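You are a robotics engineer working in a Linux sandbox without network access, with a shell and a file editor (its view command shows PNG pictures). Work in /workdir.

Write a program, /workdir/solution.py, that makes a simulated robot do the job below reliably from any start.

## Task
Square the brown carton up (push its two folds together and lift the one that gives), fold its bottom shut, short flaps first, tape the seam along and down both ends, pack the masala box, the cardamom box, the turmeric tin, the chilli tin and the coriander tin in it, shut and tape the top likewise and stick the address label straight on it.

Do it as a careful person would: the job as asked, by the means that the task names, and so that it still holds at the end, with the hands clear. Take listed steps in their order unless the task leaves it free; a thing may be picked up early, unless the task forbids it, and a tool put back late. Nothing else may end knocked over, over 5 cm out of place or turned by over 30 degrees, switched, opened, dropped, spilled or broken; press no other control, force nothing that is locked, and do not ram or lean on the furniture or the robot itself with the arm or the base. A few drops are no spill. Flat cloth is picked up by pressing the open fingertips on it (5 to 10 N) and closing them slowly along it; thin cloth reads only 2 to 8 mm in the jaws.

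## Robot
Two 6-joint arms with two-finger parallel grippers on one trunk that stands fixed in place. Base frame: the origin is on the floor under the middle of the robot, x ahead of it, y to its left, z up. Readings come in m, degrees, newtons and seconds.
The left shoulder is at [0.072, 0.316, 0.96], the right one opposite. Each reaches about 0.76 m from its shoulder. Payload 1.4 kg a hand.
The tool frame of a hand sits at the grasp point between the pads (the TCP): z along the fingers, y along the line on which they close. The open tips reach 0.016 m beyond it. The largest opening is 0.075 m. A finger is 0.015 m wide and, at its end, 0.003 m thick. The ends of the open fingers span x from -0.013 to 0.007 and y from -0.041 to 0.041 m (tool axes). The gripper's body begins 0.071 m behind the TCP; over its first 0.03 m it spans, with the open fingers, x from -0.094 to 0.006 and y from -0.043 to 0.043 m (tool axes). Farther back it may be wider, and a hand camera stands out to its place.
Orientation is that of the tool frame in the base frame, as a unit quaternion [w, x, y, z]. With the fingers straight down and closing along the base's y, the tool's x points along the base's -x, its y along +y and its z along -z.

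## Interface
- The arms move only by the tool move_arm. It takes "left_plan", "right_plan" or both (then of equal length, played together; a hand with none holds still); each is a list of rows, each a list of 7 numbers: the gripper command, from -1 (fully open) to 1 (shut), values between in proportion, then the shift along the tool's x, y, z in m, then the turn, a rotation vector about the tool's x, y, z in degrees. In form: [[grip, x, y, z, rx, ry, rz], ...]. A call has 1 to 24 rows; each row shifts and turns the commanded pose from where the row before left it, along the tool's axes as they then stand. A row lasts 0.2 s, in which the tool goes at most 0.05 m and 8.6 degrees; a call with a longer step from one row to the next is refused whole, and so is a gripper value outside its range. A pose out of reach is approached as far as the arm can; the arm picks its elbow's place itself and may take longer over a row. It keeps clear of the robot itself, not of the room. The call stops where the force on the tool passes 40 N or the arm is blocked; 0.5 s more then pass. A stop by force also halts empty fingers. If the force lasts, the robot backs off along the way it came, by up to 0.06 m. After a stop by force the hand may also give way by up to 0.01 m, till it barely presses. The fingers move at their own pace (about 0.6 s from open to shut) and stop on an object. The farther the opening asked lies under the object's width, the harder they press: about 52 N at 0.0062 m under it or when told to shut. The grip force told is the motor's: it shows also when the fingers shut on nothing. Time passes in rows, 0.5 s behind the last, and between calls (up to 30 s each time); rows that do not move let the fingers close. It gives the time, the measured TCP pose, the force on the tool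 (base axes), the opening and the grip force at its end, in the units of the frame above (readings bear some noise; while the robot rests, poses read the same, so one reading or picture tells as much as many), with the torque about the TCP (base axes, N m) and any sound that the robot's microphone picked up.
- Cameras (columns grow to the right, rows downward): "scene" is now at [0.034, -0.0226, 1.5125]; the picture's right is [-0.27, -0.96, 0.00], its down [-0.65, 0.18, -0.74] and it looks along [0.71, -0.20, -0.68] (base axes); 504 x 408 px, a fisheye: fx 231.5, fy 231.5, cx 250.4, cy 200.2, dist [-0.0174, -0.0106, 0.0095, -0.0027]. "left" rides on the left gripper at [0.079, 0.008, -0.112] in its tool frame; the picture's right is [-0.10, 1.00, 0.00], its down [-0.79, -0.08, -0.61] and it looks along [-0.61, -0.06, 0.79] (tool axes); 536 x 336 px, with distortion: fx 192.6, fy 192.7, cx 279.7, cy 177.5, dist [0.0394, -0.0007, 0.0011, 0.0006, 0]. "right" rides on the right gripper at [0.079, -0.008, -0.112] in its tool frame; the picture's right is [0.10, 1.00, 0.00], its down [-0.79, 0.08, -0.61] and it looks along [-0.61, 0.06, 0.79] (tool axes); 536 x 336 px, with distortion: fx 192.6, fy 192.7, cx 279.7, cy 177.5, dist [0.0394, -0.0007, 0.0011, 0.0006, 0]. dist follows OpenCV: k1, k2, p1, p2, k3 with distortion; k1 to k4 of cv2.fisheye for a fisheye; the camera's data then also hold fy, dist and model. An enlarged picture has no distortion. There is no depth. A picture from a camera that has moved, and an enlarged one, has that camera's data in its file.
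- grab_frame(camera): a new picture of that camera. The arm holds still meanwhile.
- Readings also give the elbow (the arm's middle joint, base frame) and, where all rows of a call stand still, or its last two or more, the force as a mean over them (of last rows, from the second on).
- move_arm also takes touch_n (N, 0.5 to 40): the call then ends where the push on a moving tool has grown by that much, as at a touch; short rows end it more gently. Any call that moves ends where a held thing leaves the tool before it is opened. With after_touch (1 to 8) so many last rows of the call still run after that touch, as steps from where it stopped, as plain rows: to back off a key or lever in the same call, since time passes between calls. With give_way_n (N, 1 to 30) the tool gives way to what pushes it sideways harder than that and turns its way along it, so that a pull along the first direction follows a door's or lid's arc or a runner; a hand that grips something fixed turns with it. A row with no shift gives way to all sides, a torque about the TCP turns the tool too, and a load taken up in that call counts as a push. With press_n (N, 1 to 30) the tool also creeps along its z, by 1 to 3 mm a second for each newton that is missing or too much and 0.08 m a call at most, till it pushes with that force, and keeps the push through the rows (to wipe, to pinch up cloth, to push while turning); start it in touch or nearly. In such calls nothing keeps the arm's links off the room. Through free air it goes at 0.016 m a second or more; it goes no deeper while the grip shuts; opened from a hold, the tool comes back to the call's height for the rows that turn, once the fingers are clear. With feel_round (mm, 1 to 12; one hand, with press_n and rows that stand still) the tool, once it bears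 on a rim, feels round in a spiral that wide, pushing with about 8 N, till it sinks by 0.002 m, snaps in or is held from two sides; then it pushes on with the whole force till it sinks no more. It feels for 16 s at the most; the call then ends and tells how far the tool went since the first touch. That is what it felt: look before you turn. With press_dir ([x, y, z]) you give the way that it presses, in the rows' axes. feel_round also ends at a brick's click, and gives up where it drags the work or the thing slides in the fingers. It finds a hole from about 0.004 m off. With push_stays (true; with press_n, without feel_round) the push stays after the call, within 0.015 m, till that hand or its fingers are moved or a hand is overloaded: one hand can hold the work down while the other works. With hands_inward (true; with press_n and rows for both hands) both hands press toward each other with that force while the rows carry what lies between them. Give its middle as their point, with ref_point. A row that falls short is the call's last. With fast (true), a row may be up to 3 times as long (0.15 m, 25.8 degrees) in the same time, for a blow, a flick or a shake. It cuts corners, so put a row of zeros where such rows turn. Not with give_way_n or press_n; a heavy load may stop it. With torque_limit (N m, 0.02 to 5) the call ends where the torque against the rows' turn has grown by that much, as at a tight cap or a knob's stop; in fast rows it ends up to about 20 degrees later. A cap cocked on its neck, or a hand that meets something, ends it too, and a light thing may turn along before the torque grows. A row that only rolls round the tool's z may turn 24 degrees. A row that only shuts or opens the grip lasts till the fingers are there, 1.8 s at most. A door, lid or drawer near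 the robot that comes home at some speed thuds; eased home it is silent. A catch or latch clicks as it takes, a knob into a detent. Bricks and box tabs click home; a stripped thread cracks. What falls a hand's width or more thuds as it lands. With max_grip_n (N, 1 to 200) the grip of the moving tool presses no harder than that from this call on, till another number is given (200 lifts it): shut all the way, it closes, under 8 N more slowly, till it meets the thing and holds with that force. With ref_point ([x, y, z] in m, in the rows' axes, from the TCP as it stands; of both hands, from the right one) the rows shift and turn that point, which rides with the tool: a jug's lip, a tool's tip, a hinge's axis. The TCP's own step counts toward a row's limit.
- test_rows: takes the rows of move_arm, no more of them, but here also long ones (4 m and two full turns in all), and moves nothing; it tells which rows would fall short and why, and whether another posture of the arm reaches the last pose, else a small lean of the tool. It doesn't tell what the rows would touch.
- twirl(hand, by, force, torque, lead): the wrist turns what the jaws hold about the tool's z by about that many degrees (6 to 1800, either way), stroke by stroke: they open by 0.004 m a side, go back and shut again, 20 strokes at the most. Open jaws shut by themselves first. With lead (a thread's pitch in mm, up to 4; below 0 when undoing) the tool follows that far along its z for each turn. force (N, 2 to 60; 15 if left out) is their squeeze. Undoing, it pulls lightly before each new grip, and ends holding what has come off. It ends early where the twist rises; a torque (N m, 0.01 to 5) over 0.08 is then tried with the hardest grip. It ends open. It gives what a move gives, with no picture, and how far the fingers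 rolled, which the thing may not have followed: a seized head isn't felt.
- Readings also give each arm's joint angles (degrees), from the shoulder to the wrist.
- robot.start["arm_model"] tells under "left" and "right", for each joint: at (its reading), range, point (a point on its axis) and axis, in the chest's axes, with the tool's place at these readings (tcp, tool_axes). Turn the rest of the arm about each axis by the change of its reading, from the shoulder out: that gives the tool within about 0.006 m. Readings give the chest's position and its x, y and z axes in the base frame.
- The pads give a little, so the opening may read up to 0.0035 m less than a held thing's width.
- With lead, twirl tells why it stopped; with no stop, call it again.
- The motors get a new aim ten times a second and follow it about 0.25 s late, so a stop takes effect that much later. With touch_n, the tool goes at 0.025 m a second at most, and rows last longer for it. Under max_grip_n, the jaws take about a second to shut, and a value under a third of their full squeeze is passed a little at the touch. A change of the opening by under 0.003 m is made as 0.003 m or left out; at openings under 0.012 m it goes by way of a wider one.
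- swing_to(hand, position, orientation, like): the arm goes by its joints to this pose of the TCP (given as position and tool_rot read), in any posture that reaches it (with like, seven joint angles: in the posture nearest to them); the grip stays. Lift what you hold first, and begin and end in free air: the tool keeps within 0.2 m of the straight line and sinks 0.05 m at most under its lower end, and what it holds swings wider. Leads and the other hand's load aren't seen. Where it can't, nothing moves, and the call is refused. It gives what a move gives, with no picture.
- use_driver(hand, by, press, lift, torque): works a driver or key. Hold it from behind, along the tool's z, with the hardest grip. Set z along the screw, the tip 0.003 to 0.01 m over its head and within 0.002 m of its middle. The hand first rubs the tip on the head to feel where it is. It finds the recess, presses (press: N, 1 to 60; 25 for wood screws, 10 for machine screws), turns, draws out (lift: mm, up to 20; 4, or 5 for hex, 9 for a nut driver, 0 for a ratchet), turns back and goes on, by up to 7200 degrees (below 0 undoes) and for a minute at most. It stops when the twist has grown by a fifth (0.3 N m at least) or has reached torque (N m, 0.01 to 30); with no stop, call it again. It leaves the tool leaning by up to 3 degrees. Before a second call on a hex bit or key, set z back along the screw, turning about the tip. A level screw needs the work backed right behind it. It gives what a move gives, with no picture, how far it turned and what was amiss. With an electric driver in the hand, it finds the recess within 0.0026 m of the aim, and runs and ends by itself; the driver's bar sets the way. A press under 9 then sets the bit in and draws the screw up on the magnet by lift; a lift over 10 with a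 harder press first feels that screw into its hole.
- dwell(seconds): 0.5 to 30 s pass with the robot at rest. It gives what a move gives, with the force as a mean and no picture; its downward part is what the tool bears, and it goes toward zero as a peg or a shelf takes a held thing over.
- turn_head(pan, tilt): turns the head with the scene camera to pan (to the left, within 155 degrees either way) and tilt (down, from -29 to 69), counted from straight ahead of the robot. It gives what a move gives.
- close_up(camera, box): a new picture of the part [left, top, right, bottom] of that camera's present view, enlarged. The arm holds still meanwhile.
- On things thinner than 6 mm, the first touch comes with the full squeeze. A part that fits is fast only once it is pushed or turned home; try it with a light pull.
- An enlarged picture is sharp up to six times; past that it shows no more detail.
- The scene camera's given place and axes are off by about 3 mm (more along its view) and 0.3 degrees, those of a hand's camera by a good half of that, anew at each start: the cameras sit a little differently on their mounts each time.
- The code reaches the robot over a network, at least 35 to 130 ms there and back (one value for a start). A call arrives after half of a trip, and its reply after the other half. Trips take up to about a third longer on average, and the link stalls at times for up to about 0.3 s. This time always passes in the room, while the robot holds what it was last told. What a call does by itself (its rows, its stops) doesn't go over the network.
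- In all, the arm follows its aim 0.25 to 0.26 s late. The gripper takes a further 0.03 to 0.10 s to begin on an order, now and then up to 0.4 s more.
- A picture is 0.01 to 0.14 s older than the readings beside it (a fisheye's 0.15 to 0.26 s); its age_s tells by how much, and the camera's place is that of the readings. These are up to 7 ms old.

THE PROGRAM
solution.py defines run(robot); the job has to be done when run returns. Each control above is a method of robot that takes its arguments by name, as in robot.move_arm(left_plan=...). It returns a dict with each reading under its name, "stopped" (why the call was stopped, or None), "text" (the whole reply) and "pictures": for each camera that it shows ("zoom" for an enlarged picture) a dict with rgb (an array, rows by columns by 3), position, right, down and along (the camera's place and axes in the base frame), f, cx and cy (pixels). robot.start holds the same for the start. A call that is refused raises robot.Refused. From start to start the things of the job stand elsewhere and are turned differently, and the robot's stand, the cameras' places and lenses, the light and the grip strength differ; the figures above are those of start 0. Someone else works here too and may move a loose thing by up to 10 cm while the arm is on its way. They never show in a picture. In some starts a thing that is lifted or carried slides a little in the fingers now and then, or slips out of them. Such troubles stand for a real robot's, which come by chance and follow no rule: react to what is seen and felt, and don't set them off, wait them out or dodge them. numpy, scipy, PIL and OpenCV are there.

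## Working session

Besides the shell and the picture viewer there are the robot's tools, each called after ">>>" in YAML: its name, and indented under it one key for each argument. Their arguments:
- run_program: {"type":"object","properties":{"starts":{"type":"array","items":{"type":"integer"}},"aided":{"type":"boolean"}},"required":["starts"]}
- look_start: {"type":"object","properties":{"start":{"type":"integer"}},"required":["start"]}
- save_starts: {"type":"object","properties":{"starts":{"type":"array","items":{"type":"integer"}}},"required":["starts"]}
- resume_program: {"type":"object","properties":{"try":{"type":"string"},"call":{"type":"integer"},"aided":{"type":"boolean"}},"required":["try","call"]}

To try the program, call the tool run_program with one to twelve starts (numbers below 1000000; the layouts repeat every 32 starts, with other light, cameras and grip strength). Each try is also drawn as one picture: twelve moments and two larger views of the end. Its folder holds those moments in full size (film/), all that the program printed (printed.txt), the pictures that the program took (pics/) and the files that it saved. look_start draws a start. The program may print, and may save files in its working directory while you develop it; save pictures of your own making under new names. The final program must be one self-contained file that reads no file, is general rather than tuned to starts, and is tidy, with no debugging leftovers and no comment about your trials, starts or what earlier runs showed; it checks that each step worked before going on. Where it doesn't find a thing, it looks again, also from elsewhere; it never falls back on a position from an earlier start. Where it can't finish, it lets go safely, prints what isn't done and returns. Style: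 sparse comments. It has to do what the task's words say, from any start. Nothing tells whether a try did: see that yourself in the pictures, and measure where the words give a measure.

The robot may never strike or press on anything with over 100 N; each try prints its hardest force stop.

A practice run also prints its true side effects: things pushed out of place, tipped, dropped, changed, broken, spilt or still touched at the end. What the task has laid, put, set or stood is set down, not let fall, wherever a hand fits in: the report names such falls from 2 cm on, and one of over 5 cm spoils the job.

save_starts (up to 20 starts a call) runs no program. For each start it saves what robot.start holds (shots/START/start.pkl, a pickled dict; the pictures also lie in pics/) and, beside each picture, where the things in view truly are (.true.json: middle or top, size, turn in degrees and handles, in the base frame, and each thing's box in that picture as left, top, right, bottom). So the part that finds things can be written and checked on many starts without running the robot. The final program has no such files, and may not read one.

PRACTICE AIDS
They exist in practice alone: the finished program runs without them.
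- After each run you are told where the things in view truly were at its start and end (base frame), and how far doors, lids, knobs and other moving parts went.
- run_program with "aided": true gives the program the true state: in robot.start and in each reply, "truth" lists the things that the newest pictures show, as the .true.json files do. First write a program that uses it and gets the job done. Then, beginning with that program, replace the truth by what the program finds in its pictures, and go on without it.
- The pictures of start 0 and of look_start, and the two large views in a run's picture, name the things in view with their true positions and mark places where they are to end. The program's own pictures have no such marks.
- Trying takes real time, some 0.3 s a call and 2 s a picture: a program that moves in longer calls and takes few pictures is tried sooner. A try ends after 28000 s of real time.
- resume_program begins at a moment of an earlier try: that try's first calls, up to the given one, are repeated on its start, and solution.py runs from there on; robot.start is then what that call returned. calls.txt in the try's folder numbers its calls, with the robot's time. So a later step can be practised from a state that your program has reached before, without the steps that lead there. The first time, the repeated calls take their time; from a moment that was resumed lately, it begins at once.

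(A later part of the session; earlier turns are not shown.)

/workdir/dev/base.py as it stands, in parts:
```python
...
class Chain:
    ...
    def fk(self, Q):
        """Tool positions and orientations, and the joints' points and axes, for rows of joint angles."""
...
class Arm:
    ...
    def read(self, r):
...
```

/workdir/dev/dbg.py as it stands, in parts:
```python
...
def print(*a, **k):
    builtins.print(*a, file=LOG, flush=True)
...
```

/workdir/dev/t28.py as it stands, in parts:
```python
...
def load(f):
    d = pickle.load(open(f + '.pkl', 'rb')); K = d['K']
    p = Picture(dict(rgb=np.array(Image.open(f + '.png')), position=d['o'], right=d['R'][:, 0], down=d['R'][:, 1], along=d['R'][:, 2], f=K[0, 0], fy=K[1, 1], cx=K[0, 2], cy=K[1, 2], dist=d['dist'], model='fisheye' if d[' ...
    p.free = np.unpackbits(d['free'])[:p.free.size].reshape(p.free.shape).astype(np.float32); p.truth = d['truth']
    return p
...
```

```bash
cd /workdir/dev; sed -n 1,335p job.py
```

```text
class Failed(Exception):
    pass


BENCH = (0.435, 0.015, 151.5)


class Box:
    """The standing carton: t runs along the seam to the robot's left, n across it away from the robot."""

    def __init__(self, x, y, yaw, rim):
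        self.c, self.yaw = vec(x, y, rim), yaw
        self.t = yawed(yaw) @ X
        self.n = np.cross(self.t, Z)

    def at(self, s=0.0, w=0.0, h=0.0):
        return self.c + s * self.t + w * self.n + h * Z

    def local(self, p):
        return (p - self.c) @ np.column_stack([self.t, self.n, Z])

    def block(self, above, around=0.0):
        high = self.c[2] + above - TABLE
        return [(self.at(h=above - high / 2), yawed(self.yaw), vec(LENGTH + around, WIDTH + around, high))]


def slab(pose, size, shift=(0, 0, 0)):
    """The block of a thing that stands on the table."""
    return vec(*pose[:2], TABLE + size[2] / 2) + yawed(pose[2]) @ shift, yawed(pose[2]), np.array(size)


def goods_blocks(name, pose):
    size = GOODS[name][0]
    return [slab(pose, size)] if size is PACKET else [slab((*pose[:2], a), size * (0.92, 0.4, 1)) for a in (0, 45, 90, 135)]


GUN_BLOCKS = np.array([[(0.037, 0.0085, 0.029), (0.112, 0.112, 0.058)], [(0.115, -0.038, 0.029), (0.08, 0.05, 0.058)],
                       [(-0.084, -0.0178, 0.029), (0.14, 0.026, 0.026)]])


def fingertip(arm, tip, R, push=None):
    """Waypoint that puts the shut fingers' tip there, pushing with that force."""
    p = tip - 0.016 * R[:, 2]
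    return (*((p, R) if push is None else arm.loaded(p, R, (push, tip))), 1)


class Bench(Body):
    """Knows where things are on the table."""

    def __init__(self, robot):
        super().__init__(robot)
        self.goods = {}
        self.gun = self.label = self.flat = self.box = None

    def rest(self, *arms):
        for a in arms or (self.L, self.R):
            p = vec(0.0, 0.54 if a is self.L else -0.44, 0.96)
            if np.linalg.norm(a.p - p) > 0.04:
                self.travel({a: (p, down(105 * a.side))})

    def get_clear(self, a):
        a.resync()
        ways = (Z,) if len(a.load) else (Z - a.R[:, 2], Z)
        places = np.array([a.p] + [a.p + d * way for d in (0.04, 0.08, 0.12) for way in ways])
        leant = np.array([a.leant(p, a.R) for p in places])
        k = np.argmax(np.minimum(self.room(a, a.chain.ik(places, leant)[0], a.gap), 0.02))
        if k:
            self.go(a, places[k], leant[k], step=0.02, strict=False)

    def set_down_here(self, a):
        a.resync()
        with suppress(Upset):
            self.go(a, lifted(a.p, TABLE + 0.02), step=0.005, touch_n=12)
        a.let_go()
        self.go(a, grip=opening(a.gap + 0.025))
        self.get_clear(a)

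    def back_off(self):
        """Takes the hands clear; what they carry goes back where it came from."""
        arms = sorted((self.L, self.R), key=lambda a: len(a.load))
        for a in arms:
            a.resync()
        self.move({a: [(None, None, a.grip if len(a.load) else min(a.grip, opening(a.gap + 0.025)))] for a in arms}, strict=False)
        for a in arms:
            for _ in range(3):
                with suppress(Upset):
                    self.get_clear(a)
                    if a.put_back:
                        a.put_back()
                    if not len(a.load):
                        self.rest(a)
                    break
            if a.put_back:
                self.set_down_here(a)

    def persist(self, step, *args, review=lambda: False):
        """Repeats a step that is upset, unless the review then finds it done."""
        for left in (3, 2, 1, 0):
            try:
                return step(*args)
            except Upset as trouble:
                print('UPSET', step.__name__, args[:1], trouble)  #D
                self.back_off()
                if review():
                    return None
                if not left:
                    raise Failed(str(trouble))

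    def attempt(self, step, *args):
        """Runs a step whose outcome is then looked at."""
        try:
            step(*args)
            self.rest()
        except Upset as trouble:
            print('UPSET', getattr(step, 'func', step).__name__, trouble)  #D
            self.back_off()

    def until(self, done, failure, step, *args, tries=5):
        for _ in range(tries):
            self.attempt(step, *args)
            if done():
                return
            print('AGAIN', failure)  #D
        raise Failed(failure)

    def without_arms(self, pic, spare=0.008):
        for a in (self.L, self.R):
            centres, radii = a.balls(a.q, a.gap, loaded=False)
            pic.cover(centres[0], radii + spare)
        return pic

    def look(self, at, half=80):
        """An enlarged picture from the head."""
        u = np.clip(self.whole.project(at), half, np.array(self.whole.rgb.shape[1::-1]) - half)
        reply = self.robot.close_up(camera='scene', box=[float(v) for v in (*(u - half), *(u + half))])
        pic = self.without_arms(Picture(reply['pictures']['zoom'], self.whole.blue, self.mount))
        shot(self, pic, reply)  #D
        return pic

    def glance(self, arm, blue=None):
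        reply = self.robot.grab_frame(camera=arm.name)
        pic = Picture(reply['pictures'][arm.name], blue)
        shot(self, pic, reply)  #D
        return pic

    def on_table(self, p):
        x, low, high = self.card
        return self.edge - 0.02 < p[0] < (x - 0.01 if low - 0.02 < p[1] < high + 0.02 else 0.85) and self.ends[0] < p[1] < self.ends[1]

    def note_card(self, x, low, high):
        self.card = x, low, high
        self.blocks['card'] = [(vec(x - 0.006, (low + high) / 2, TABLE) + rot(Y, 26) @ (0.06, 0, 0.15), rot(Y, 26), vec(0.12, high - low, 0.3))]

    def survey(self):
        self.blocks['unseen'] = [slab((0.6, 0, 0), (0.8, 1.5, 0.09)), slab((0.8, 0, 0), (0.3, 0.6, 0.3)), slab((0.3, -0.72, 0), (1.5, 0.2, 1))]
        self.take(self.robot.turn_head(pan=0, tilt=58))
        self.persist(self.rest)
        frame = self.robot.grab_frame(camera='scene')['pictures']['scene']
        self.mount = find_mount(self.without_arms(Picture(frame)))
        self.whole = Picture(frame, mount=self.mount)
        shot(self, self.whole)  #D
        self.edge, *self.ends, (x, low, high) = find_table(self.whole)
        del self.blocks['unseen']
        self.note_card(x, low, high)
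        upright = self.whole.mask([CORNERS * (0.08, high - low, 0.3) + (x + 0.05, (low + high) / 2, TABLE + 0.15)])
        self.drawings = cv2.dilate(upright & (self.whole.card() > 0.1), np.ones((3, 3), np.uint8))
        self.blocks['wall'] = [slab((0.3, self.ends[0] - 0.12, 0), (1.5, 0.2, 1))]
        print('table', round(self.edge, 3), np.round(self.ends, 3), np.round(self.card, 3), (1000 * self.mount).round(1))  #D
        self.see_goods(*GOODS)
        self.see_gun()
        self.see_feeder()
        self.see_flat()
        self.gun_home = self.gun

    def search(self, what, places, find):
        """Looks at one place after the other till find makes something of the picture."""
        for at, half in places:
            self.picture = self.look(vec(*at, TABLE + 0.03), half)
            if (found := find(self.picture)) is not None:
                return found
            for a in (self.L, self.R):
                if not len(a.load) and self.room(a, a.q, a.gap)[0] > 0.01:
                    self.persist(self.rest, a)
        raise Failed(f'{what} is not to be seen')

    def note(self, name, pose):
        self.goods[name], self.blocks[name] = pose, goods_blocks(name, pose)

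    def see_goods(self, *names):
        missing = list(names)

        def find(pic):
            for name in list(missing):
                if (pose := find_goods(pic, name, lambda p: self.on_table(p) and p[1] > -0.12)) is not None:
                    err(self, name, pose)  #D
                    self.note(name, pose)
                    missing.remove(name)
            return None if missing else True

        self.search('one of the goods', (((0.42, 0.33), 100), ((0.35, 0.5), 65), ((0.6, 0.3), 65), ((0.45, 0.05), 80)), find)

    def note_gun(self, pose):
        p, G = gun_frame(pose)
        self.gun, self.blocks['gun'] = pose, [(p + G @ middle, G, size) for middle, size in GUN_BLOCKS]

    def see_gun(self):
        def find(pic):
            pose = find_fallen_gun(pic)
            return find_gun(pic, self.on_table) if pose is None or gun_frame(pose)[1][2, 2] > 0.95 and pose[5] < 0.05 else pose

        self.note_gun(self.search('the tape gun', (((0.45, -0.27), 85), ((0.45, -0.1), 125)), find))
        p, G = gun_frame(self.gun)
        self.note_card(self.card[0] - 1.1 * min(outside(p + GUN_HULL @ G.T, *self.blocks['card'][0]).min(), 0), *self.card[1:])
        gunseen(self)  #D

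    def see_feeder(self):
        self.label = self.search('the label', (((0.42, -0.42), 80), ((0.45, -0.35), 115)),
                                 lambda pic: find_label(pic, lambda p: self.on_table(p) and p[1] < -0.1))
        self.blocks['feeder'] = [slab(self.label, (0.12, 0.118, 0.075), (0.026, 0, 0)), slab(self.label, (0.114, 0.076, 0.075))]
        err(self, 'address label', self.label)  #D

    def see_flat(self):
        self.flat = self.search('the flat carton', (((0.42, 0.04), 85), ((0.45, 0.04), 115)), lambda pic: find_flat(pic, self.on_table))
        self.tube = vec(*self.flat, 2)
        self.blocks['carton'] = [slab(self.flat, (0.253, 0.37, 0.012))]
        err(self, 'flat', self.flat)  #D


GRASP_Z = TABLE + 0.028


class Handler(Bench):
    """Picks up and sets down the packets and tins with the left hand."""

    def best_pose(self, p, R, cost, gap, ignore, clear=0.012):
        """Index of the cheapest of these left-hand poses that is in reach, also from above, and has room."""
        L = self.L
        (q, margin), (above, margin_above) = L.chain.ik(p, R), L.chain.ik(p + 0.055 * Z, R)
        ok = np.flatnonzero(np.minimum(margin, margin_above) > 4)
        cost = cost + np.abs(q[:, 5]) * 0.6
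        ok = ok[np.argsort(cost[ok])][:400]
        if len(ok):
            room, by_carton = (np.min([self.room(L, k[ok], gap, ignore=('table', soft, *ignore)) for k in (q, above)], axis=0) for soft in ('carton', ''))
            if room.max() > 0:
                return ok[np.argmin(cost[ok] + 300 * (np.maximum(clear - room, 0) - np.minimum(by_carton, 0)) + 50 * (room < 0))]

    def grasp(self, name, pitches, rolls=(0,)):
        """Orientation in which to take it, and its turn against the hand; None if there is none."""
        pose = self.goods[name]
        p = vec(*pose[:2], GRASP_Z)
        if GOODS[name][0] is TIN:
            yaws = [(heading(p - self.L.chain.base) + a, 0) for a in range(-90, 91, 15)]
        else:
            yaws = [(pose[2] + k + a, abs(a) / 7) for k in (0, 180) for a in (0, -11, 11, -22, 22)]
        ways = [(yawed(y) @ rot(Y, -a) @ rot(X, r) @ down(), c + abs(a - pitches[0]) / 10 + abs(r) / 4, a)
                for y, c in yaws for a in pitches for r in rolls]
        R, cost, pitch = (np.array(v) for v in zip(*ways))
        k = self.best_pose(np.tile(p, (len(R), 1)), R, cost, 0.075, (name,))
        return None if k is None else (R[k], pitch[k])

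    def pick(self, name, way):
        L, pose = self.L, self.goods[name]
        aim, (R, pitch) = vec(*pose[:2], GRASP_Z), way
        self.travel({L: (aim + 0.055 * Z, R, -1)})
        self.settle(L, within=0.004)
        off, turned = find_goods_near(self.glance(L), name, pose) or (Z, 0)
        across = unit(R[:, 1] * (1, 1, 0))
        print('hover', name, pitch, round(1000 * off @ across), round(1000 * np.linalg.norm(off)), round(turned))  #D
        if abs(off @ across) > 0.02 or np.linalg.norm(off) > 0.03 or abs(turned) > 15 + pitch / 3:
            raise Upset(f'the {name} has been moved')
        aim = aim + across * (off @ across)
        self.go(L, aim, step=0.014, touch_n=24)
        self.go(L, grip=1, max_grip_n=25)
        st(self, 'grip', L)  #D
        if not 0.03 < L.gap < 0.068:
            raise Upset(f'the {name} was missed')
        del self.blocks[name]
        L.load, L.put_back = np.array([[x, 0, 0.004, 0.026] for x in (-0.02, 0.02)]), lambda: self.lay(name, pose, aim, R)
        self.go(L, aim + 0.045 * Z, step=0.025)

    def put(self, p, gap=0.075):
        L = self.L
        self.go(L, p + 0.008 * Z, step=0.014)
        self.go(L, p - np.clip(L.p[2] - L.cp[2], -0.004, 0.008) * Z, step=0.008)
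        st(self, 'put', L)  #D
        L.let_go()
        self.go(L, grip=opening(gap))

    def lay(self, name, pose, p, R):
        self.travel({self.L: (p + 0.045 * Z, R)})
        self.settle(self.L, within=0.004)
        self.put(p - 0.001 * Z)
        self.note(name, pose)
        self.go(self.L, p + 0.06 * Z)

    def set_aside(self, name, zones):
        """Moves it to a free place near the left arm that lies in none of the zones."""
        L = self.L
        old = self.goods[name]
        way = self.grasp(name, range(0, 60, 8), (0, -12, 12))
        if way is None:
            raise Failed(f'the {name} is out of reach')
        spots = np.array([(x, y, GRASP_Z) for x in np.arange(self.edge + 0.045, 0.6, 0.015) for y in np.arange(0.3, self.ends[1] - 0.05, 0.015)])
        size = 0.03 if GOODS[name][0] is TIN else 0.045
        spots = spots[np.min([outside(spots, *k) for k in zones], axis=0) > size + 0.012]
        spare = np.min([np.full(len(spots), 1.0)] + [outside(spots, *k) for n in self.goods if n != name for k in self.blocks[n]], axis=0) - size
        reach = np.linalg.norm((spots - L.chain.base)[:, :2], axis=1)
        cost = 100 * np.maximum(0.04 - spare, 0) + 40 * np.maximum(reach - (0.44 if size < 0.04 else 0.5), 0) + 1e3 * (spare < 0.008)
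        cost += 3 * np.linalg.norm(spots[:, :2] - old[:2], axis=1) + 40 * np.maximum(0.27 - reach, 0)
        ahead = heading(np.cross(way[0][:, 1], Z))
        ways = [(spots[k], yawed(y - ahead) @ way[0], cost[k], y) for k in np.argsort(cost)[:40]
                for y in heading(spots[k] - L.chain.base) + vec(0, -20, 20, -40, 40)]
        p, R, cost, yaw = (np.array(v) for v in zip(*ways))
        if (k := self.best_pose(p, R, cost, 0.075, (name,))) is None:
            raise Failed(f'there is no free place for the {name}')
        self.pick(name, way)
        self.lay(name, vec(*p[k, :2], yaw[k] * (size > 0.04)), p[k], R[k])

    def clear(self, zones):
        for _ in range(12):
            inside = [n for n, pose in self.goods.items() if min(outside(goods_shape(n, pose)[0], *k).min() for k in zones) < -0.004]
            if not inside:
                return
            try:
                self.set_aside(min(inside, key=lambda n: (self.grasp(n, range(0, 60, 8), (0, -12, 12)) is None, -self.goods[n][1])), zones)
            except Upset as trouble:
                print('UPSET', trouble)  #D
                self.back_off()
                self.see_goods(*self.goods)
        raise Failed('the goods could not be moved out of the way')


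BENCH_ZONES = [slab((0.41, 0.035, 0), (0.42, 0.47, 0.2)), slab((0.7, 0, 0), (0.3, 0.38, 0.2))]
```

```bash
cd /workdir/dev; sed -n 740,1260p job.py
```

```text
def flap_hold(yaw, pitch):
    """The right hand on a flap that leads off toward yaw, pitched down."""
    F = yawed(yaw) @ rot(Y, pitch)
    z = F @ yawed(35) @ X
    return tool(z, np.cross(z, F[:, 2]))


class Folder(Gunner):
    """Stands the carton up, folds its flaps and turns it over."""

    def see_box(self, rim, flaps, near=None, span=45):
        near = vec(*self.box.c[:2], self.box.yaw) if near is None else np.array(near)
        for _ in range(2):
            pose = self.search('the carton', ((near[:2] + (0.04, 0), 75), (near[:2], 115)),
                               lambda pic: find_box(pic.ignore(self.whole, self.drawings), near, rim, flaps, span))
            if np.linalg.norm(pose[:2] - near[:2]) < 0.07:
                break
            near[:2] = pose[:2]
        self.note_box(pose, rim)

    def restore(self, flaps):
        """Finds the carton after an upset and, if it has been shoved, brings it back."""
        self.see_box(self.box.c[2], flaps, (*self.box.c[:2], BENCH[2]), 90)
        if abs(self.flaps[2:]).max() < 12:
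            self.true_tube(flaps, 2)
        else:
            self.into_reach()

    def on_box(self, step, *args):
        self.persist(step, *args, review=lambda: self.restore(self.flaps))

    def box_at(self, pose, within, degrees):
        return np.linalg.norm(self.box.c[:2] - pose[:2]) < within and abs(wrap(self.box.yaw - pose[2], 180)) < degrees

    def note_box(self, pose, rim):
        self.box, self.shear, self.flaps = Box(*pose[:3], rim), pose[3], pose[4:]
        self.blocks['carton'] = self.box.block(FLAP * sincos(min(abs(self.flaps)))[1], 0.01 - 2 * FLAP * min(sincos(min(self.flaps))[0], 0))
        err(self, 'box', pose)  #D

    def stands(self):
        """Tells whether the tube stands; if not, it notes where it lies."""
        def find(pic):
            score = carton_score(pic.ignore(self.whole, self.drawings)) * pic.free
            standing, lying = find_box(pic, vec(*BENCH), UPSIDE_RIM, (0, 0, 0, 0), 90), find_tube(pic, self.tube)
            worth = [-np.inf if standing is None else pic.total(score, box_shape(standing, UPSIDE_RIM)),
                     -np.inf if lying is None else pic.total(score, tube_shape(lying))]
            print('stands', np.round(worth), standing if worth[0] > worth[1] else lying)  #D
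            return None if max(worth) < 0 else (worth[0] > worth[1], standing, lying)

        stands, standing, lying = self.search('the carton', WIDE_LOOKS, find)
        if stands:
            self.note_box(standing, UPSIDE_RIM)
        else:
            self.see_tube(lying)
        return stands

    def take_flap(self, edge, yaw, pitch):
        R, hold, lying = self.R, flap_hold(yaw, pitch), pitch < 60
        g = edge + 0.014 * (yawed(yaw) @ X if lying else -Z)
        self.travel({R: (g - (0.055 if lying else 0.08) * hold[:, 2], hold, opening(0.05))})
        self.settle(R, within=0.003)
        self.go(R, g + 0.008 * lying * Z, step=0.012)
        self.move({R: [(g + h * lying * pitch / 22 * Z, hold, grip) for h, grip in ((0.013, 0.4), (0.019, 0.9), (0.021, 1))]}, max_grip_n=200, rest=2)
        st(self, 'flap', R), tr(self, 'now', 'brown carton'), print('pitch', pitch)  #D
        if not 0.0008 < R.gap < 0.008:
            raise Upset('the flap was missed')
        return g

    def stand_up(self, edge, yaw, end):
        """Takes the lying carton by the edge of its upper flap and raises it till it hangs over end."""
        def room(pitch):
            hold = flap_hold(yaw, pitch)
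            return self.room(self.R, self.R.chain.ik(edge + 0.008 * Z - 0.03 * hold[:, 2], hold)[0], 0.05, ignore=('carton',))[0]

        low = next((a for a in range(22, 40, 3) if room(a) > 0.014), 40)
        g = self.take_flap(edge, yaw, low)
        top = max(g[2] + 0.07, end[2] + 0.04)
        steps = ((0.1, g[2] + 0.013 + low / 1000, low + 2), (0.35, (g[2] + 2 * top) / 3, max(low + 2, 32)), (0.6, top, 48), (0.85, top, 68), (1, end[2] + 0.012, 88))
        self.move({self.R: [(lifted(g + (end - g) * s, z), flap_hold(yaw + (-25 - yaw) * s, pitch)) for s, z, pitch in steps]}, step=0.016, turn=5)
        st(self, 'hung', self.R), tr(self, 'now', 'brown carton')  #D

    def set_down(self, edge, yaw):
        """Sets the hanging carton down with the held flap's edge there, facing yaw."""
        R, hold = self.R, flap_hold(yaw, 88)
        self.go(R, edge + 0.012 * Z, hold, step=0.016, turn=6)
        self.settle(R, within=0.004)
        self.go(R, edge - 0.016 * Z, step=0.008, touch_n=22, strict=False)
        st(self, 'set', R), tr(self, 'now', 'brown carton')  #D
        self.go(R, grip=opening(0.04))
        self.blocks['carton'] = Box(*BENCH, edge[2]).block(0, 0.01)
        self.go(R, R.cp - 0.075 * hold[:, 2])
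        self.rest()

    def raise_tube(self):
        s, c = sincos(self.tube[3])
        edge = vec(*self.tube[:2], TABLE + 0.002) + yawed(self.tube[2]) @ vec(-HEIGHT / 2 - FLAP, 0.085 - WIDTH * c, WIDTH * s)
        goal = Box(*BENCH, UPSIDE_RIM)
        self.stand_up(edge, self.tube[2], vec(0.44, 0.01, UPSIDE_RIM + FLAP))
        self.set_down(goal.at(-0.01, -WIDTH / 2, FLAP), heading(-goal.n))

    def stand_tube(self):
        self.see_tube(self.tube)
        for _ in range(4):
            if self.tube[3] < 65:
                self.square()
            self.attempt(self.raise_tube)
            if self.stands():
                return
        raise Failed('the carton could not be stood up')

    def fetch_box(self):
        """Carries the standing carton back to its place by one of its flaps."""
        def flaps(box, shear):
            across = yawed(-shear) @ box.n
            return [(box.at(h=FLAP) + s * half, heading(s * out)) for s in (1, -1)
                    for half, out in ((across * WIDTH / 2, box.n), (box.t * LENGTH / 2, np.cross(Z, across)))]

        def lean(edge, yaw):
            Q = self.R.leant(edge, flap_hold(yaw, 88), 1)
            return np.linalg.norm(turn_between(Q, flap_hold(yaw, 88))) + 90 * (self.R.margin(edge, Q) < 0)

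        now, goal = flaps(self.box, self.shear), flaps(Box(*BENCH, self.box.c[2]), self.shear)
        ways = [(a, b) for i, a in enumerate(now) for b in goal[i % 2::2] if i % 2 == 0 or max(self.flaps[:2]) < 12]
        start, end = min(ways, key=lambda w: lean(*w[0]) + lean(*w[1]) + abs(wrap(w[0][1] - w[1][1])) / 30)
        print('fetch', mm(start[0]), round(start[1]), round(end[1]), round(lean(*start)), round(lean(*end)))  #D
        if lean(*start) + lean(*end) > 35:
            raise Failed('the carton is out of reach')
        grip = self.take_flap(*start, 88)
        self.move({self.R: [(grip + 0.026 * Z,), ((grip + end[0]) / 2 + 0.019 * Z, flap_hold(start[1] + wrap(end[1] - start[1]) / 2, 88))]}, step=0.016, turn=6)
        self.set_down(*end)

    def shear_back(self):
        """Holds both long flaps, carries the tube to its place and bends it a little past square."""
        L, R = self.L, self.R
        rim, past = self.box.c[2], np.clip(0.9 * self.shear + 9 * np.sign(self.shear), -35, 35) * (abs(self.shear) > 2.5)
        now, goal = vec(*self.box.c[:2], self.box.yaw, self.shear), vec(*BENCH, -past)

        def holds(pose, back=0.0, gap=0.0):
            box = Box(*pose[:3], rim + FLAP - 0.016)
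            half = (WIDTH / 2 + 0.001) * yawed(-pose[3]) @ box.n
            hands = {L: (box.c + half, tool(-Z - 0.6 * box.t - 0.1 * box.n, box.t)), R: (box.c - half, flap_hold(box.yaw - 270, 95))}
            return {a: (p - back * Q[:, 2], Q, opening(gap)) for a, (p, Q) in hands.items()}

        self.travel(holds(now, 0.072, 0.052))
        self.settle(L, R, within=0.003)
        self.play(holds(now, 0, 0.052), step=0.014)
        self.play(holds(now), max_grip_n=200)
        st(self, 'both'), tr(self, 'now', 'brown carton')  #D
        if not all(0.0008 < a.gap < 0.008 for a in (L, R)):
            raise Upset('a flap was missed')
        self.play(*(holds(now + (goal - now) * s) for s in (0.25, 0.5, 0.75, 1)), step=0.012, turn=4, rest=3)
        st(self, 'bent'), tr(self, 'now', 'brown carton')  #D
        self.play(holds((*BENCH, 0)), step=0.012, rest=1)
        self.play(holds((*BENCH, 0), 0, 0.035))
        self.blocks['carton'] = Box(*BENCH, rim).block(FLAP, 0.01)
        self.play(holds((*BENCH, 0), 0.072, 0.035))

    def true_tube(self, flaps, slack=1):
        """A little shear may stay: the short flaps take it out as they go in."""
        for k in range(6):
            if abs(self.shear) < 3.5 * slack + 3 * k and self.box_at(BENCH, 0.02 * slack, 6 * slack):
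                return
            self.attempt(self.shear_back if self.box_at(BENCH, 0.07, 28) else self.fetch_box)
            self.see_box(self.box.c[2], flaps, BENCH, 90)
        if abs(self.shear) > 20 or not self.box_at(BENCH, 0.04 * slack, 12 * slack):
            raise Failed('the carton does not stay square and in its place')

    def crease(self, k):
        """Pinches a flap and tips it in. A mere push would shear the empty tube flat or slide it away."""
        box, side, arm = self.box, (-1) ** k, self.R if k < 2 else self.L
        wall = Box(*box.at(side * LENGTH / 2)[:2], box.yaw - self.shear, UPSIDE_RIM)

        def hold(angle, back=0.0, gap=0.0):
            s, c = sincos(angle)
            along = c * Z - s * side * (wall.t if k < 2 else box.n)
            if k < 2:
                p, Q = wall.at(0, 0.005) + 0.062 * along, tool(np.interp(angle, (0, 55), (0.95, 0.7)) * wall.n - along, -wall.n)
            else:
                p, Q = box.at(0.088, side * WIDTH / 2) + 0.058 * along, tool(-box.t - 0.33 * along, -along)
            return p - 0.004 * Z - back * Q[:, 2], Q, opening(gap)

        self.travel({arm: hold(self.flaps[k], 0.09, 0.052)})
        self.settle(arm, within=0.003)
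        self.go(arm, *hold(self.flaps[k], 0, 0.052), step=0.014)
        self.go(arm, grip=1, max_grip_n=200)
        if not 0.0008 < arm.gap < 0.008:
            raise Upset('a flap was missed')
        self.move({arm: [hold(a) for a in np.linspace(self.flaps[k], 57, 5)[1:]]}, turn=5, rest=1)
        st(self, 'crease', arm), tr(self, 'now', 'brown carton')  #D
        self.move({arm: [hold(42), hold(30)]}, turn=5)
        tr(self, 'now', 'brown carton')  #D
        self.go(arm, *hold(28, 0, 0.035))
        tr(self, 'now', 'brown carton')  #D
        self.go(arm, *hold(25, 0.09, 0.035))
        tr(self, 'now', 'brown carton')  #D

    def creased(self, k, flaps, tries):
        self.flaps[k] = 0
        for _ in range(tries):
            self.attempt(self.crease, k)
            self.see_box(UPSIDE_RIM, flaps)
            if self.flaps[k] > 12:
                return True
            self.restore(flaps)

    def crease_flaps(self):
        self.true_tube((0, 0, 0, 0), 3)
        if not (self.creased(0, (20, 0, 0, 0), 3) and self.creased(1, (20, 20, 0, 0), 3)):
            raise Failed('the short flaps do not fold')
        self.true_tube((20, 20, 0, 0))

    def flap_pose(self, arm, short, angle, face=1, force=0.0):
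        """The shut fingertips on the flap of that arm's side, from outside (face 1) or from inside."""
        t, n = self.box.t, self.box.n
        inward = -arm.side * (t if short else n)
        aside = np.interp(angle, (0, 45), (0, 0.035)) * (arm.side > 0 and self.box.c[2] == RIM)
        hinge = self.box.c - (inward * LENGTH / 2 + 0.012 * n if short else inward * WIDTH / 2 + aside * t)
        if short and arm.side > 0:
            R = tool(-Z + np.interp(angle, (30, 120), (0.7, 0.45)) * inward, t)
        elif short:
            R = tool(-Z + np.interp(angle, (-30, 0, 120), (0.95, 0.75, 0.45)) * n, -n)
        else:
            R = tool(-Z + (0.8 * inward - 0.7 * t if arm.side > 0 else 0.6 * inward - 0.1 * t), t)
        s, c = sincos(angle)
        along, normal = s * inward + c * Z, face * (s * Z - c * inward)
        tip = hinge + 0.054 * along + 0.006 * normal
        if face * angle < 0:
            tip = hinge + FLAP * along - 0.02 * Z - 0.006 * face * inward
        return fingertip(arm, tip, arm.leant(tip - 0.016 * R[:, 2], R, 2), -force * normal)

    def bar_pose(self, h):
        """The slanted back of the right fingers level over both short flaps."""
        R = rot(self.box.t, -5) @ tool(-Z - 0.79 * self.box.t, -self.box.t)
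        return self.box.at(-0.058, -0.027, h) - R @ vec(-0.005, 0, 0.016), R, 1

    def reach_flaps(self, arms, short, angle, face=1):
        goal = {a: self.flap_pose(a, short, angle, face) for a in arms}
        over = {a: lifted(p, self.box.c[2] + 0.125) for a, (p, R, _) in goal.items()}
        self.travel({a: (over[a], a.leant(over[a], goal[a][1]), 1) for a in arms})
        self.settle(*arms, within=0.006)
        self.move({a: [goal[a]] for a in arms}, step=0.02)
        st(self, 'reached', *arms)  #D
        self.settle(*arms, within=0.005)

    def sweep(self, arms, short, start, end, face=1, force=0.0):
        angles = np.linspace(start, end, 2 + int(abs(end - start) / 15))[1:]
        self.move({a: [self.flap_pose(a, short, k, face, force) for k in angles] for a in arms}, step=0.016, rest=int(force > 0))

    def rise(self, *arms):
        self.move({a: [(p := lifted(a.cp, self.box.c[2] + 0.125), a.leant(p, a.cR))] for a in arms})

    def fold_short(self):
        arms, start = (self.L, self.R), np.clip(min(self.flaps[:2]) - 15, -65, 3)
        self.reach_flaps(arms, True, start)
        self.sweep(arms, True, start, 125, force=2)
        tr(self, 'now', 'brown carton'), print('short', [self.box.local(a.tip).round(3) for a in arms])  #D
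        self.sweep(arms, True, 125, 50)
        self.rise(*arms)
        tr(self, 'now', 'brown carton')  #D

    def press_home(self, *arms):
        """A finger that has missed its flap meets nothing at the rim."""
        self.sweep(arms, False, 75, 93, force=10)
        st(self, 'shut'), tr(self, 'now', 'brown carton')  #D
        if not all(a.p[2] - a.cp[2] > 0.007 for a in arms):
            self.sweep(arms, False, 93, 35)
            self.rise(*arms)
            raise Upset('a long flap has not gone home')

    def press_long(self):
        """Presses both long flaps home and lets them spring back."""
        arms = (self.L, self.R)
        self.press_home(*arms)
        self.sweep(arms, False, 93, 35)
        self.rise(*arms)
        self.blocks['carton'] = self.box.block(0.055, 0.01)
        self.rest()
        self.see_box(self.box.c[2], (90, 90, 50, 50))

    def nip(self, end):
        """Squeezes a short flap flat against the inside of its wall, so that it springs back level."""
        R, Q = self.R, tool(-Z + 0.35 * self.box.n, -self.box.n)

        def straddle(h, gap=0.07, off=0.02):
            p = self.box.at(end * (LENGTH / 2 + 0.002 + off - gap / 2), -0.005, h) - 0.016 * Q[:, 2]
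            return p, R.leant(p, Q, 3), opening(gap)

        self.travel({R: straddle(0.11)})
        self.go(R, *straddle(0.055))
        self.settle(R, within=0.003)
        self.move({R: [straddle(-0.01), straddle(-0.042, 0.06, 0.002)]}, step=0.012)
        self.move({R: [straddle(-0.042, gap, 0) for gap in (0.045, 0.03, 0.018, 0.012)]}, max_grip_n=200, rest=2, strict=False)
        self.go(R, grip=opening(0.005), rest=2, strict=False)
        doubled = R.gap > 0.0062
        st(self, 'nip', R), print('squeeze', R.squeeze), tr(self, 'now', 'brown carton')  #D
        self.move({R: [straddle(-0.04, 0.03, 0), straddle(-0.03, 0.05, 0.004), straddle(0.01), straddle(0.11)]}, step=0.02)
        tr(self, 'now', 'brown carton')  #D
        if not doubled:
            raise Upset('a short flap was missed')

    def fold_long(self):
        arms, start = (self.L, self.R), min(*self.flaps[2:], 30) - 22
        self.reach_flaps(arms, False, start)
        self.sweep(arms, False, start, 75, force=3)
        tr(self, 'now', 'brown carton'), print('long', [self.box.local(a.tip).round(3) for a in arms])  #D
        self.press_long()

    def tuck_short(self, flaps, mend):
        """Folds the short flaps in. If a finger misses, the other one shoves the carton."""
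        for _ in range(4):
            before = vec(*self.box.c[:2], self.box.yaw)
            self.attempt(self.fold_short)
            self.see_box(self.box.c[2], flaps)
            if self.box_at(before, 0.02, 10) and min(self.flaps[:2]) > 5:
                return
            print('AGAIN moved')  #D
            mend()
        raise Failed('the short flaps do not fold')

    def shut_short(self):
        """The short flaps have to lie level, or they jam the long ones."""
        self.tuck_short((50, 50, 0, 0), lambda: self.true_tube((50, 50, 0, 0), 1.5))
        for end in (-1, 1):
            self.on_box(self.nip, end)
            self.on_box(self.rest)
            self.see_box(UPSIDE_RIM, (90, 90, 0, 0))
        self.true_tube((90, 90, 0, 0), 1.4)

    def shut_bottom(self):
        if not self.creased(2, (90, 90, 0, 0), 2):
            self.shut_short()
            self.creased(2, (90, 90, 0, 0), 2)
        if self.flaps[2] < 12 or not self.creased(3, (90, 90, 25, 0), 4):
            raise Failed('the long flaps do not fold')
        self.on_box(self.fold_long)

    def into_reach(self):
        self.place_box((*BENCH[:2], 148), 0.06, 8)

    def shut_top(self):
        self.into_reach()
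        self.tuck_short((15, 15, *self.flaps[2:]), self.into_reach)
        self.flaps[:2] = 65
        self.on_box(self.fold_long_over)

    def raise_long(self, end):
        """Pushes the spread long flaps upright, both at once: one alone would slide the carton away."""
        arms, start = (self.L, self.R), np.clip(min(self.flaps[2:]) - 20, -65, end)
        self.reach_flaps(arms, False, start)
        self.sweep(arms, False, start, 10, force=3)
        st(self, 'raised'), tr(self, 'now', 'brown carton')  #D
        self.sweep(arms, False, 10, end)
        self.rise(self.R)

    def fold_long_over(self):
        """The goods stop the short flaps, so the right hand holds them down while the far flap goes over them."""
        self.into_reach()
        if self.flaps[2] > 30:
            return self.fold_long()
        L, R, box = self.L, self.R, self.box
        start = -18
        self.raise_long(start)
        self.travel({R: self.bar_pose(0.1)})
        self.move({R: [self.bar_pose(0.05)]})
        self.settle(R)
        self.move({R: [self.bar_pose(-0.004)]}, step=0.012, rest=1)
        tr(self, 'now', 'brown carton')  #D
        self.sweep((L,), False, start, 54, force=3)
        st(self, 'long'), tr(self, 'now', 'brown carton')  #D
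        self.move({R: [self.bar_pose(0.055)]}, step=0.025)
        self.move({R: [self.bar_pose(0.085), self.bar_pose(0.12)], L: [self.flap_pose(L, False, a, 1, 3) for a in (62, 75)]}, step=0.02)
        self.press_home(L)
        self.blocks['carton'] = box.block(0.07, 0.01)
        self.reach_flaps((R,), False, start)
        self.sweep((R,), False, start, 75, force=3)
        self.press_long()

    def pinch_way(self, arm, tips, inward):
        """The best way to hold the shut fingers while their tip goes along these points on a wall."""
        ways = np.array([tool(-Z + k * inward + j * np.cross(Z, inward), yawed(a) @ X) for k in (0.5, 0.9) for j in (0, -0.7, 0.7) for a in range(0, 360, 30)])
        q, margin = zip(*(arm.chain.ik(tip - 0.016 * ways[:, :, 2], ways) for tip in tips))
        room = np.minimum(self.room(arm, q[0], 0), self.room(arm, q[-1], 0, ignore=('carton',)))
        return ways[np.argmax(np.minimum(np.min(margin, axis=0), 20) + 1000 * np.minimum(room, 0.012))]

    def steer_box(self, goal, on_the_spot):
        """Slides the closed carton toward the goal between two fingertips. To turn it on the spot, they push near opposite corners."""
        now, rim = vec(*self.box.c[:2], self.box.yaw), self.box.c[2]
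        by = vec(*(goal[:2] - now[:2]) * (not on_the_spot), np.clip(wrap(goal[2] - now[2], 180), -65, 65))
        across = 90 if on_the_spot else 90 * round((80 - now[2] - by[2] / 2) / 90)
        across += 180 * (sincos(now[2] + by[2] / 2 + across + 30)[0] < 0)
        half, lever, squeeze = (WIDTH if across % 180 else LENGTH) / 2, 0.075 * np.sign(by[2]) * on_the_spot, 0.6 if on_the_spot else 8

        def out(arm, s):
            return arm.side * yawed(now[2] + s * by[2] + across) @ X

        def tip(arm, s, off=0.0):
            return lifted(now + s * by, rim - 0.03) + (half + 0.003 + off) * out(arm, s) + lever * np.cross(Z, out(arm, s))

        hands = {a: self.pinch_way(a, [tip(a, 0, 0.02), tip(a, 0.5), tip(a, 1, 0.03)], -out(a, 0.5)) for a in (self.L, self.R)}

        def pinch(s, off=0.0, force=0.0):
            return {a: fingertip(a, tip(a, s, off), R, -force * out(a, s)) for a, R in hands.items()}

        self.travel(pinch(0, 0.035))
        self.settle(self.L, self.R, within=0.004)
        self.play(pinch(0, 0, squeeze), step=0.012)
        st(self, 'pinch'), tr(self, 'brown carton')  #D
        self.play(*(pinch(s, 0, squeeze) for s in np.linspace(0, 1, 6)[1:]), step=0.012, rest=1)
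        st(self, 'steered'), tr(self, 'brown carton')  #D
        self.play(pinch(1, 0.035), step=0.018)
        self.note_box(vec(*(now + by), 0, *self.flaps), rim)

    def place_box(self, goal, within, degrees, suits=lambda: True):
        for _ in range(6):
            if self.box_at(goal, within, degrees) and suits():
                return
            flaps = self.flaps
            self.attempt(self.steer_box, np.array(goal), self.box_at(goal, min(within, 0.03), 90) and suits())
            self.see_box(self.box.c[2], flaps, (*self.box.c[:2], goal[2]), 90)
        if not self.box_at(goal, 1.6 * within, 1.6 * degrees):
            raise Failed('the carton could not be slid into its place')

    def make_room(self):
        """Slides the carton away from the fallen gun."""
        if self.box is not None and self.box.c[1] < 0.07:
            self.place_box((0.41, 0.125, self.box.yaw), 0.03, 20)
            return True

    def clamp(self, centre, yaw, roll, force=0.0, off=0.0):
        """The open left fingertips and the shut right ones on the long walls, rolled with the carton."""
        n = yawed(yaw - 90) @ X
        left, right = (centre + s * (WIDTH / 2 + 0.0015 + off) * n for s in (1, -1))
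        Rl, Rr = tool(rot(n, roll - 82) @ -Z - n, -n), tool(rot(n, roll - 58) @ -Z + n, n) @ rot(Z, -90)
        return {self.L: (*self.L.loaded(left - Rl @ (0.005, 0, 0.016), Rl, (-force * n, left)), opening(0.066)),
                self.R: (*self.R.loaded(right - Rr @ (0, 0, 0.017), Rr, (force * n, right)), 1)}

    def roll_over(self):
        """Takes the carton between the hands and lays it on its far end, the open side toward the robot."""
        self.place_box((BENCH[0] + 0.01, BENCH[1], 154), 0.03, 13)
        box, yaw = self.box, 168
        ahead, n = -yawed(yaw) @ X, yawed(yaw - 90) @ X
        middle, foot = box.at(h=-0.002 - HEIGHT / 2), vec(max(0.325, self.edge + 0.025), 0.035, TABLE)

        def rolled(angle):
            return foot + rot(n, angle) @ ((FLAP + HEIGHT / 2) * Z - (LENGTH / 2 + 0.002) * ahead)

        self.travel(self.clamp(middle, box.yaw, 0, 0, 0.04))
        self.play(self.clamp(middle, box.yaw, 0, 0, 0.02), step=0.02)
        self.settle(self.L, self.R)
        self.play(*(self.clamp(middle, box.yaw, 0, *k) for k in ((1, -0.003), (CLAMP_FORCE, 0))), step=0.006, turn=2, rest=1)
        st(self, 'clamp'), tr(self, 'brown carton'), print('slack', (self.L.tip - self.R.tip) @ box.n - WIDTH)  #D
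        for s, h in ((0, 0.048), (0.25, 0.07), (0.5, 0.083), (0.75, 0.083), (1, 0.06)):
            aloft = lifted(middle + (rolled(70) - middle) * s, middle[2] + h), box.yaw + (yaw - box.yaw) * s, 70 * s
            self.play(self.clamp(*aloft, CLAMP_FORCE), step=0.012, turn=4)
            print('   tips', [mm(Box(*aloft[0][:2], aloft[1], aloft[0][2]).local(a.tip)) for a in (self.L, self.R)]), tr(self, 'brown carton')  #D
            if np.linalg.norm(self.L.tip - self.R.tip) < WIDTH - 0.018:
                self.play(self.clamp(*aloft, 0, 0.05), step=0.012)
                raise Upset('the carton has slipped from between the hands')
        self.play(*(self.clamp(rolled(a), yaw, a, CLAMP_FORCE) for a in (70, 80, 90)), step=0.012, turn=4)
        self.play(*(self.clamp(rolled(90), yaw, 85, 0, off) for off in (0.025, 0.045)), step=0.012)
        self.note_upended(vec(*(foot + (FLAP + HEIGHT) / 2 * ahead)[:2], yaw - 180))
        print('lying', self.lying)  #D
        st(self, 'rolled'), tr(self, 'now', 'brown carton')  #D

    def note_upended(self, pose):
        self.lying, self.blocks['carton'] = pose, [slab(pose, (FLAP + HEIGHT, WIDTH + 0.005, LENGTH + 0.005))]

    def stand_upright(self):
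        goal = Box(*BENCH, RIM)
        edge = lifted(self.lying, TABLE + LENGTH + 0.002) - yawed(self.lying[2]) @ X * (FLAP + HEIGHT) / 2
        self.stand_up(edge, self.lying[2], goal.at(-LENGTH / 2, 0, FLAP + 0.02))
        self.set_down(goal.at(-LENGTH / 2, 0, FLAP), heading(-goal.t))

    def posture(self, pic):
        """The outline is much the same in all three postures; the top is taped, plain or open."""
        pic.ignore(self.whole, self.drawings)
        shut, lying = find_box(pic, vec(*BENCH), UPSIDE_RIM, (90, 90, 90, 90), 90), find_upended(pic, vec(self.edge + 0.14, 0.02, -12))
        if shut is not None and np.median(tape_along(pic, shut, UPSIDE_RIM)) > 0.12:
            self.note_box(shut, UPSIDE_RIM)
            return 'upside down'
        if lying is not None and evenly_lit(pic, placed([CORNERS * (0.15, 0.12, 0)], lying, TABLE + LENGTH)):
            self.note_upended(lying)
            return 'on end'
        if (upright := find_box(pic, vec(*BENCH), RIM, (0, 0, 0, 0), 90)) is not None:
            self.note_box(upright, RIM)
            return 'upright'

    def turn_over(self):
        posture = 'upside down'
        for _ in range(8):
            self.attempt(self.stand_upright if posture == 'on end' else self.roll_over)
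            posture = self.search('the carton', WIDE_LOOKS, self.posture)
            print('POSTURE', posture)  #D
            if posture == 'upright':
                return
        raise Failed('the carton could not be turned over')

    def spread(self, short):
        """Bends a pair of flaps far outward, which also softens their creases."""
        arms = (self.L, self.R)
        self.reach_flaps(arms, short, 22, -1)
        self.sweep(arms, short, 22, -88, -1, 1)
        st(self, 'spread'), tr(self, 'now', 'brown carton')  #D
        self.sweep(arms, short, -88, -10, -1)
        self.rise(*arms)
        self.blocks['carton'] = self.box.block(0.07, 0.11)

    def spread_flaps(self):
        self.true_tube((0, 0, 0, 0))
        for short in (False, True):
            self.on_box(self.spread, short)
        self.on_box(self.rest)
        self.see_box(RIM, (-30, -40, -25, -28))


TAPING = ((0.435, 0.008, 152.0), (0.43, 0.0, 147.0), (0.423, -0.008, 142.0))
WALL, OVER, TAIL = LENGTH / 2 + 0.014, 0.012, -0.04
```

```bash
cd /workdir/dev; cat > t74.py <<'EOF'
import pickle, sys
exec(open('base.py').read())
np.set_printoptions(precision=2, suppress=True, linewidth=200)
for s in (113, 111, 114, 110, 106):
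    model, chest, out = pickle.load(open(f'/workdir/runs/129_start{s}/cal.pkl', 'rb'))
    ch = Chain(model['left'], np.array(chest), 1)
    out = [o for o in out if o[5]]
    Q = np.array([o[0] for o in out]); P = np.array([o[1] for o in out]); R = np.array([o[2] for o in out])
    C = np.array([o[5]['centre'] for o in out])
    p, Rf, _, _ = ch.fk(Q)
    print(s, len(out), 'fk-read', (1000*np.abs(p-P).max(0)), out[0][5])
    loc = np.einsum('nij,ni->nj', R, C - P)
    print((1000*loc).round().astype(int).T)
EOF
python3 t74.py
```

```text
113 45 fk-read [0.56 0.68 0.82] {'name': 'masala box', 'centre': [0.37, 0.333, 0.917], 'size': [0.085, 0.048, 0.036], 'yaw': 164.0, 'tilt': 49, 'foot_top_z': [0.868, 0.966]}
[[ 2 -5 -4  1  7  4  3  2  2  6  5  0  0  3  1 -6  9  5  4 -1 -7 -9 -9 10  3  7  4  2  5  9  1  4  5  5  5  3 -4  7  2  7  1 -5  8 -2 -3]
 [-2  5 13  7  3  0  5 -2  9 12 -2 -7  9  5 -4  8  3  1 -2  7  7  9  1  1 -6 -5 10 -5  4  7  2 12 10 -5  6  8  2 -5  1  4  6  2  1 -4 -1]
 [18 15 18 16 15 15 15 13 12 16 15 15 20 16  9 11 18 14 14 15 15 16  7 13 17 14 14 21 15 16 15 17 15 17 15 18 15 16 16 17  9  8 16 11  5]]
111 45 fk-read [0.84 0.61 0.91] {'name': 'cardamom box', 'centre': [0.367, 0.338, 0.917], 'size': [0.085, 0.048, 0.036], 'yaw': -13.0, 'tilt': 53, 'foot_top_z': [0.868, 0.967]}
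[[ 4 -2 -3 -1 -4 -4 -4 -1 -2 -4 -1 -1 -2 -4 -1 -5 -5 -4 -1 -5 -4 -5  4  0 -4 -4 -7 -2 -2 -6 -4 -2 -3 -1 -6 -3 -4 -1 -2 -3 -1 -1 -1  0 -3]
 [-1 -2 -4 -2 -1 -1 -2  0  1 -3 -2  2 -4  2  1  3 -1 -3  1 -3  4  0  0  0  0  0 -6 -4  1 -2  3 -2 -1  1  0  0  5 -3  2 -1  1  2  2  5  0]
 [13 14  8 11  5  3  9 10 16  8 11  5 19 14 10  7 17  5 11  8 19 14  1 12  7  3  6 13 11  7 16 18 13  7  4 12 18 11  3 11 15  5  8  2 10]]
114 45 fk-read [0.42 0.52 0.72] {'name': 'masala box', 'centre': [0.368, 0.34, 0.922], 'size': [0.085, 0.048, 0.036], 'yaw': 170.0, 'tilt': 53, 'foot_top_z': [0.872, 0.971]}
[[ 1  5  2  5  3  2  5  3  3  3  2  2  5  3  3  4 -2  4  2  6  4  3  2  2  0  2  3  0  3  2  3  4  4  1  3  3  4  1  0  2  2  3  2  2  2]
 [-1  2  1  0 -3 -4 -1  0  0  0  0  1 -3  0 -1 -4 -1  0 -1 -2  1  1  0  0 -2 -1  0  1  0  0  1 -2 -1 -1  1 -1  0  0 -3 -1  0 -3 -2  1  0]
 [ 9 11  8  9  9 10 12 10 11  8  8 10  9  9 12 13 10 11 10 11 11  9 13 10 11 11 10  9  9 10 10  8 10 10 12  9 11  9 11  8 11 11 11 12 13]]
110 45 fk-read [0.49 0.63 0.81] {'name': 'cardamom box', 'centre': [0.371, 0.331, 0.917], 'size': [0.085, 0.048, 0.036], 'yaw': 172.0, 'tilt': 56, 'foot_top_z': [0.866, 0.967]}
[[  1 -12  -9   2  14  14  11   4   7   7  10   5  -2   1   1  -3  17  10   6   3 -10 -15 -16  18  11  18  18  18  17  31  10  16  23  21  26  22  11  29  24  30  21  11  35  16  15]
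 [ -4   6  20  13   5  -4   6  -5  12  16  -8 -18  14   1  -9   7  -1   5  -5  15   4  13  -6  -4 -19 -11  16 -12   5  12  -2  15  14 -17   7   9  -5 -15  -7   5   3  -1  -8 -14  -3]
 [ 20  18  27  20  25  25  21  19  10  27  18  28  21  20  15  22  18  24  21  23  10  18  19  14  24  25  31  33  24  28  19  19  21  29  32  25  16  24  29  25  12  24  29  33  16]]
106 45 fk-read [0.56 0.57 0.71] {'name': 'cardamom box', 'centre': [0.373, 0.336, 0.918], 'size': [0.085, 0.048, 0.036], 'yaw': -18.0, 'tilt': 53, 'foot_top_z': [0.869, 0.968]}
[[-1 -5 -4  0  0 -2 -2  0 -3  0  0 -2 -1 -1 -5 -1 -1  0 -3 -5 -7 -4  8  5  5  5  8 10 10  8  9 10 10 10 12 10 14 11 13 10  9 13 10 10 11]
 [ 0  1  5  2  0 -1  3  0  6  4  1  0  3 -1  4  2  1 -1  1  4  4  2  2 -1 -1  2 -2  3  3  3  6  5  0  3  3  3  0  3  2  4  2  3  2  1  3]
 [17 17 17 16 14 14 16 15 17 14 15 14 16 14 13 19 14 15 15 19 19  9 20 21 19 19 23 21 21 22 23 23 21 21 22 24 22 20 23 22 18 23 20 20 23]]
```

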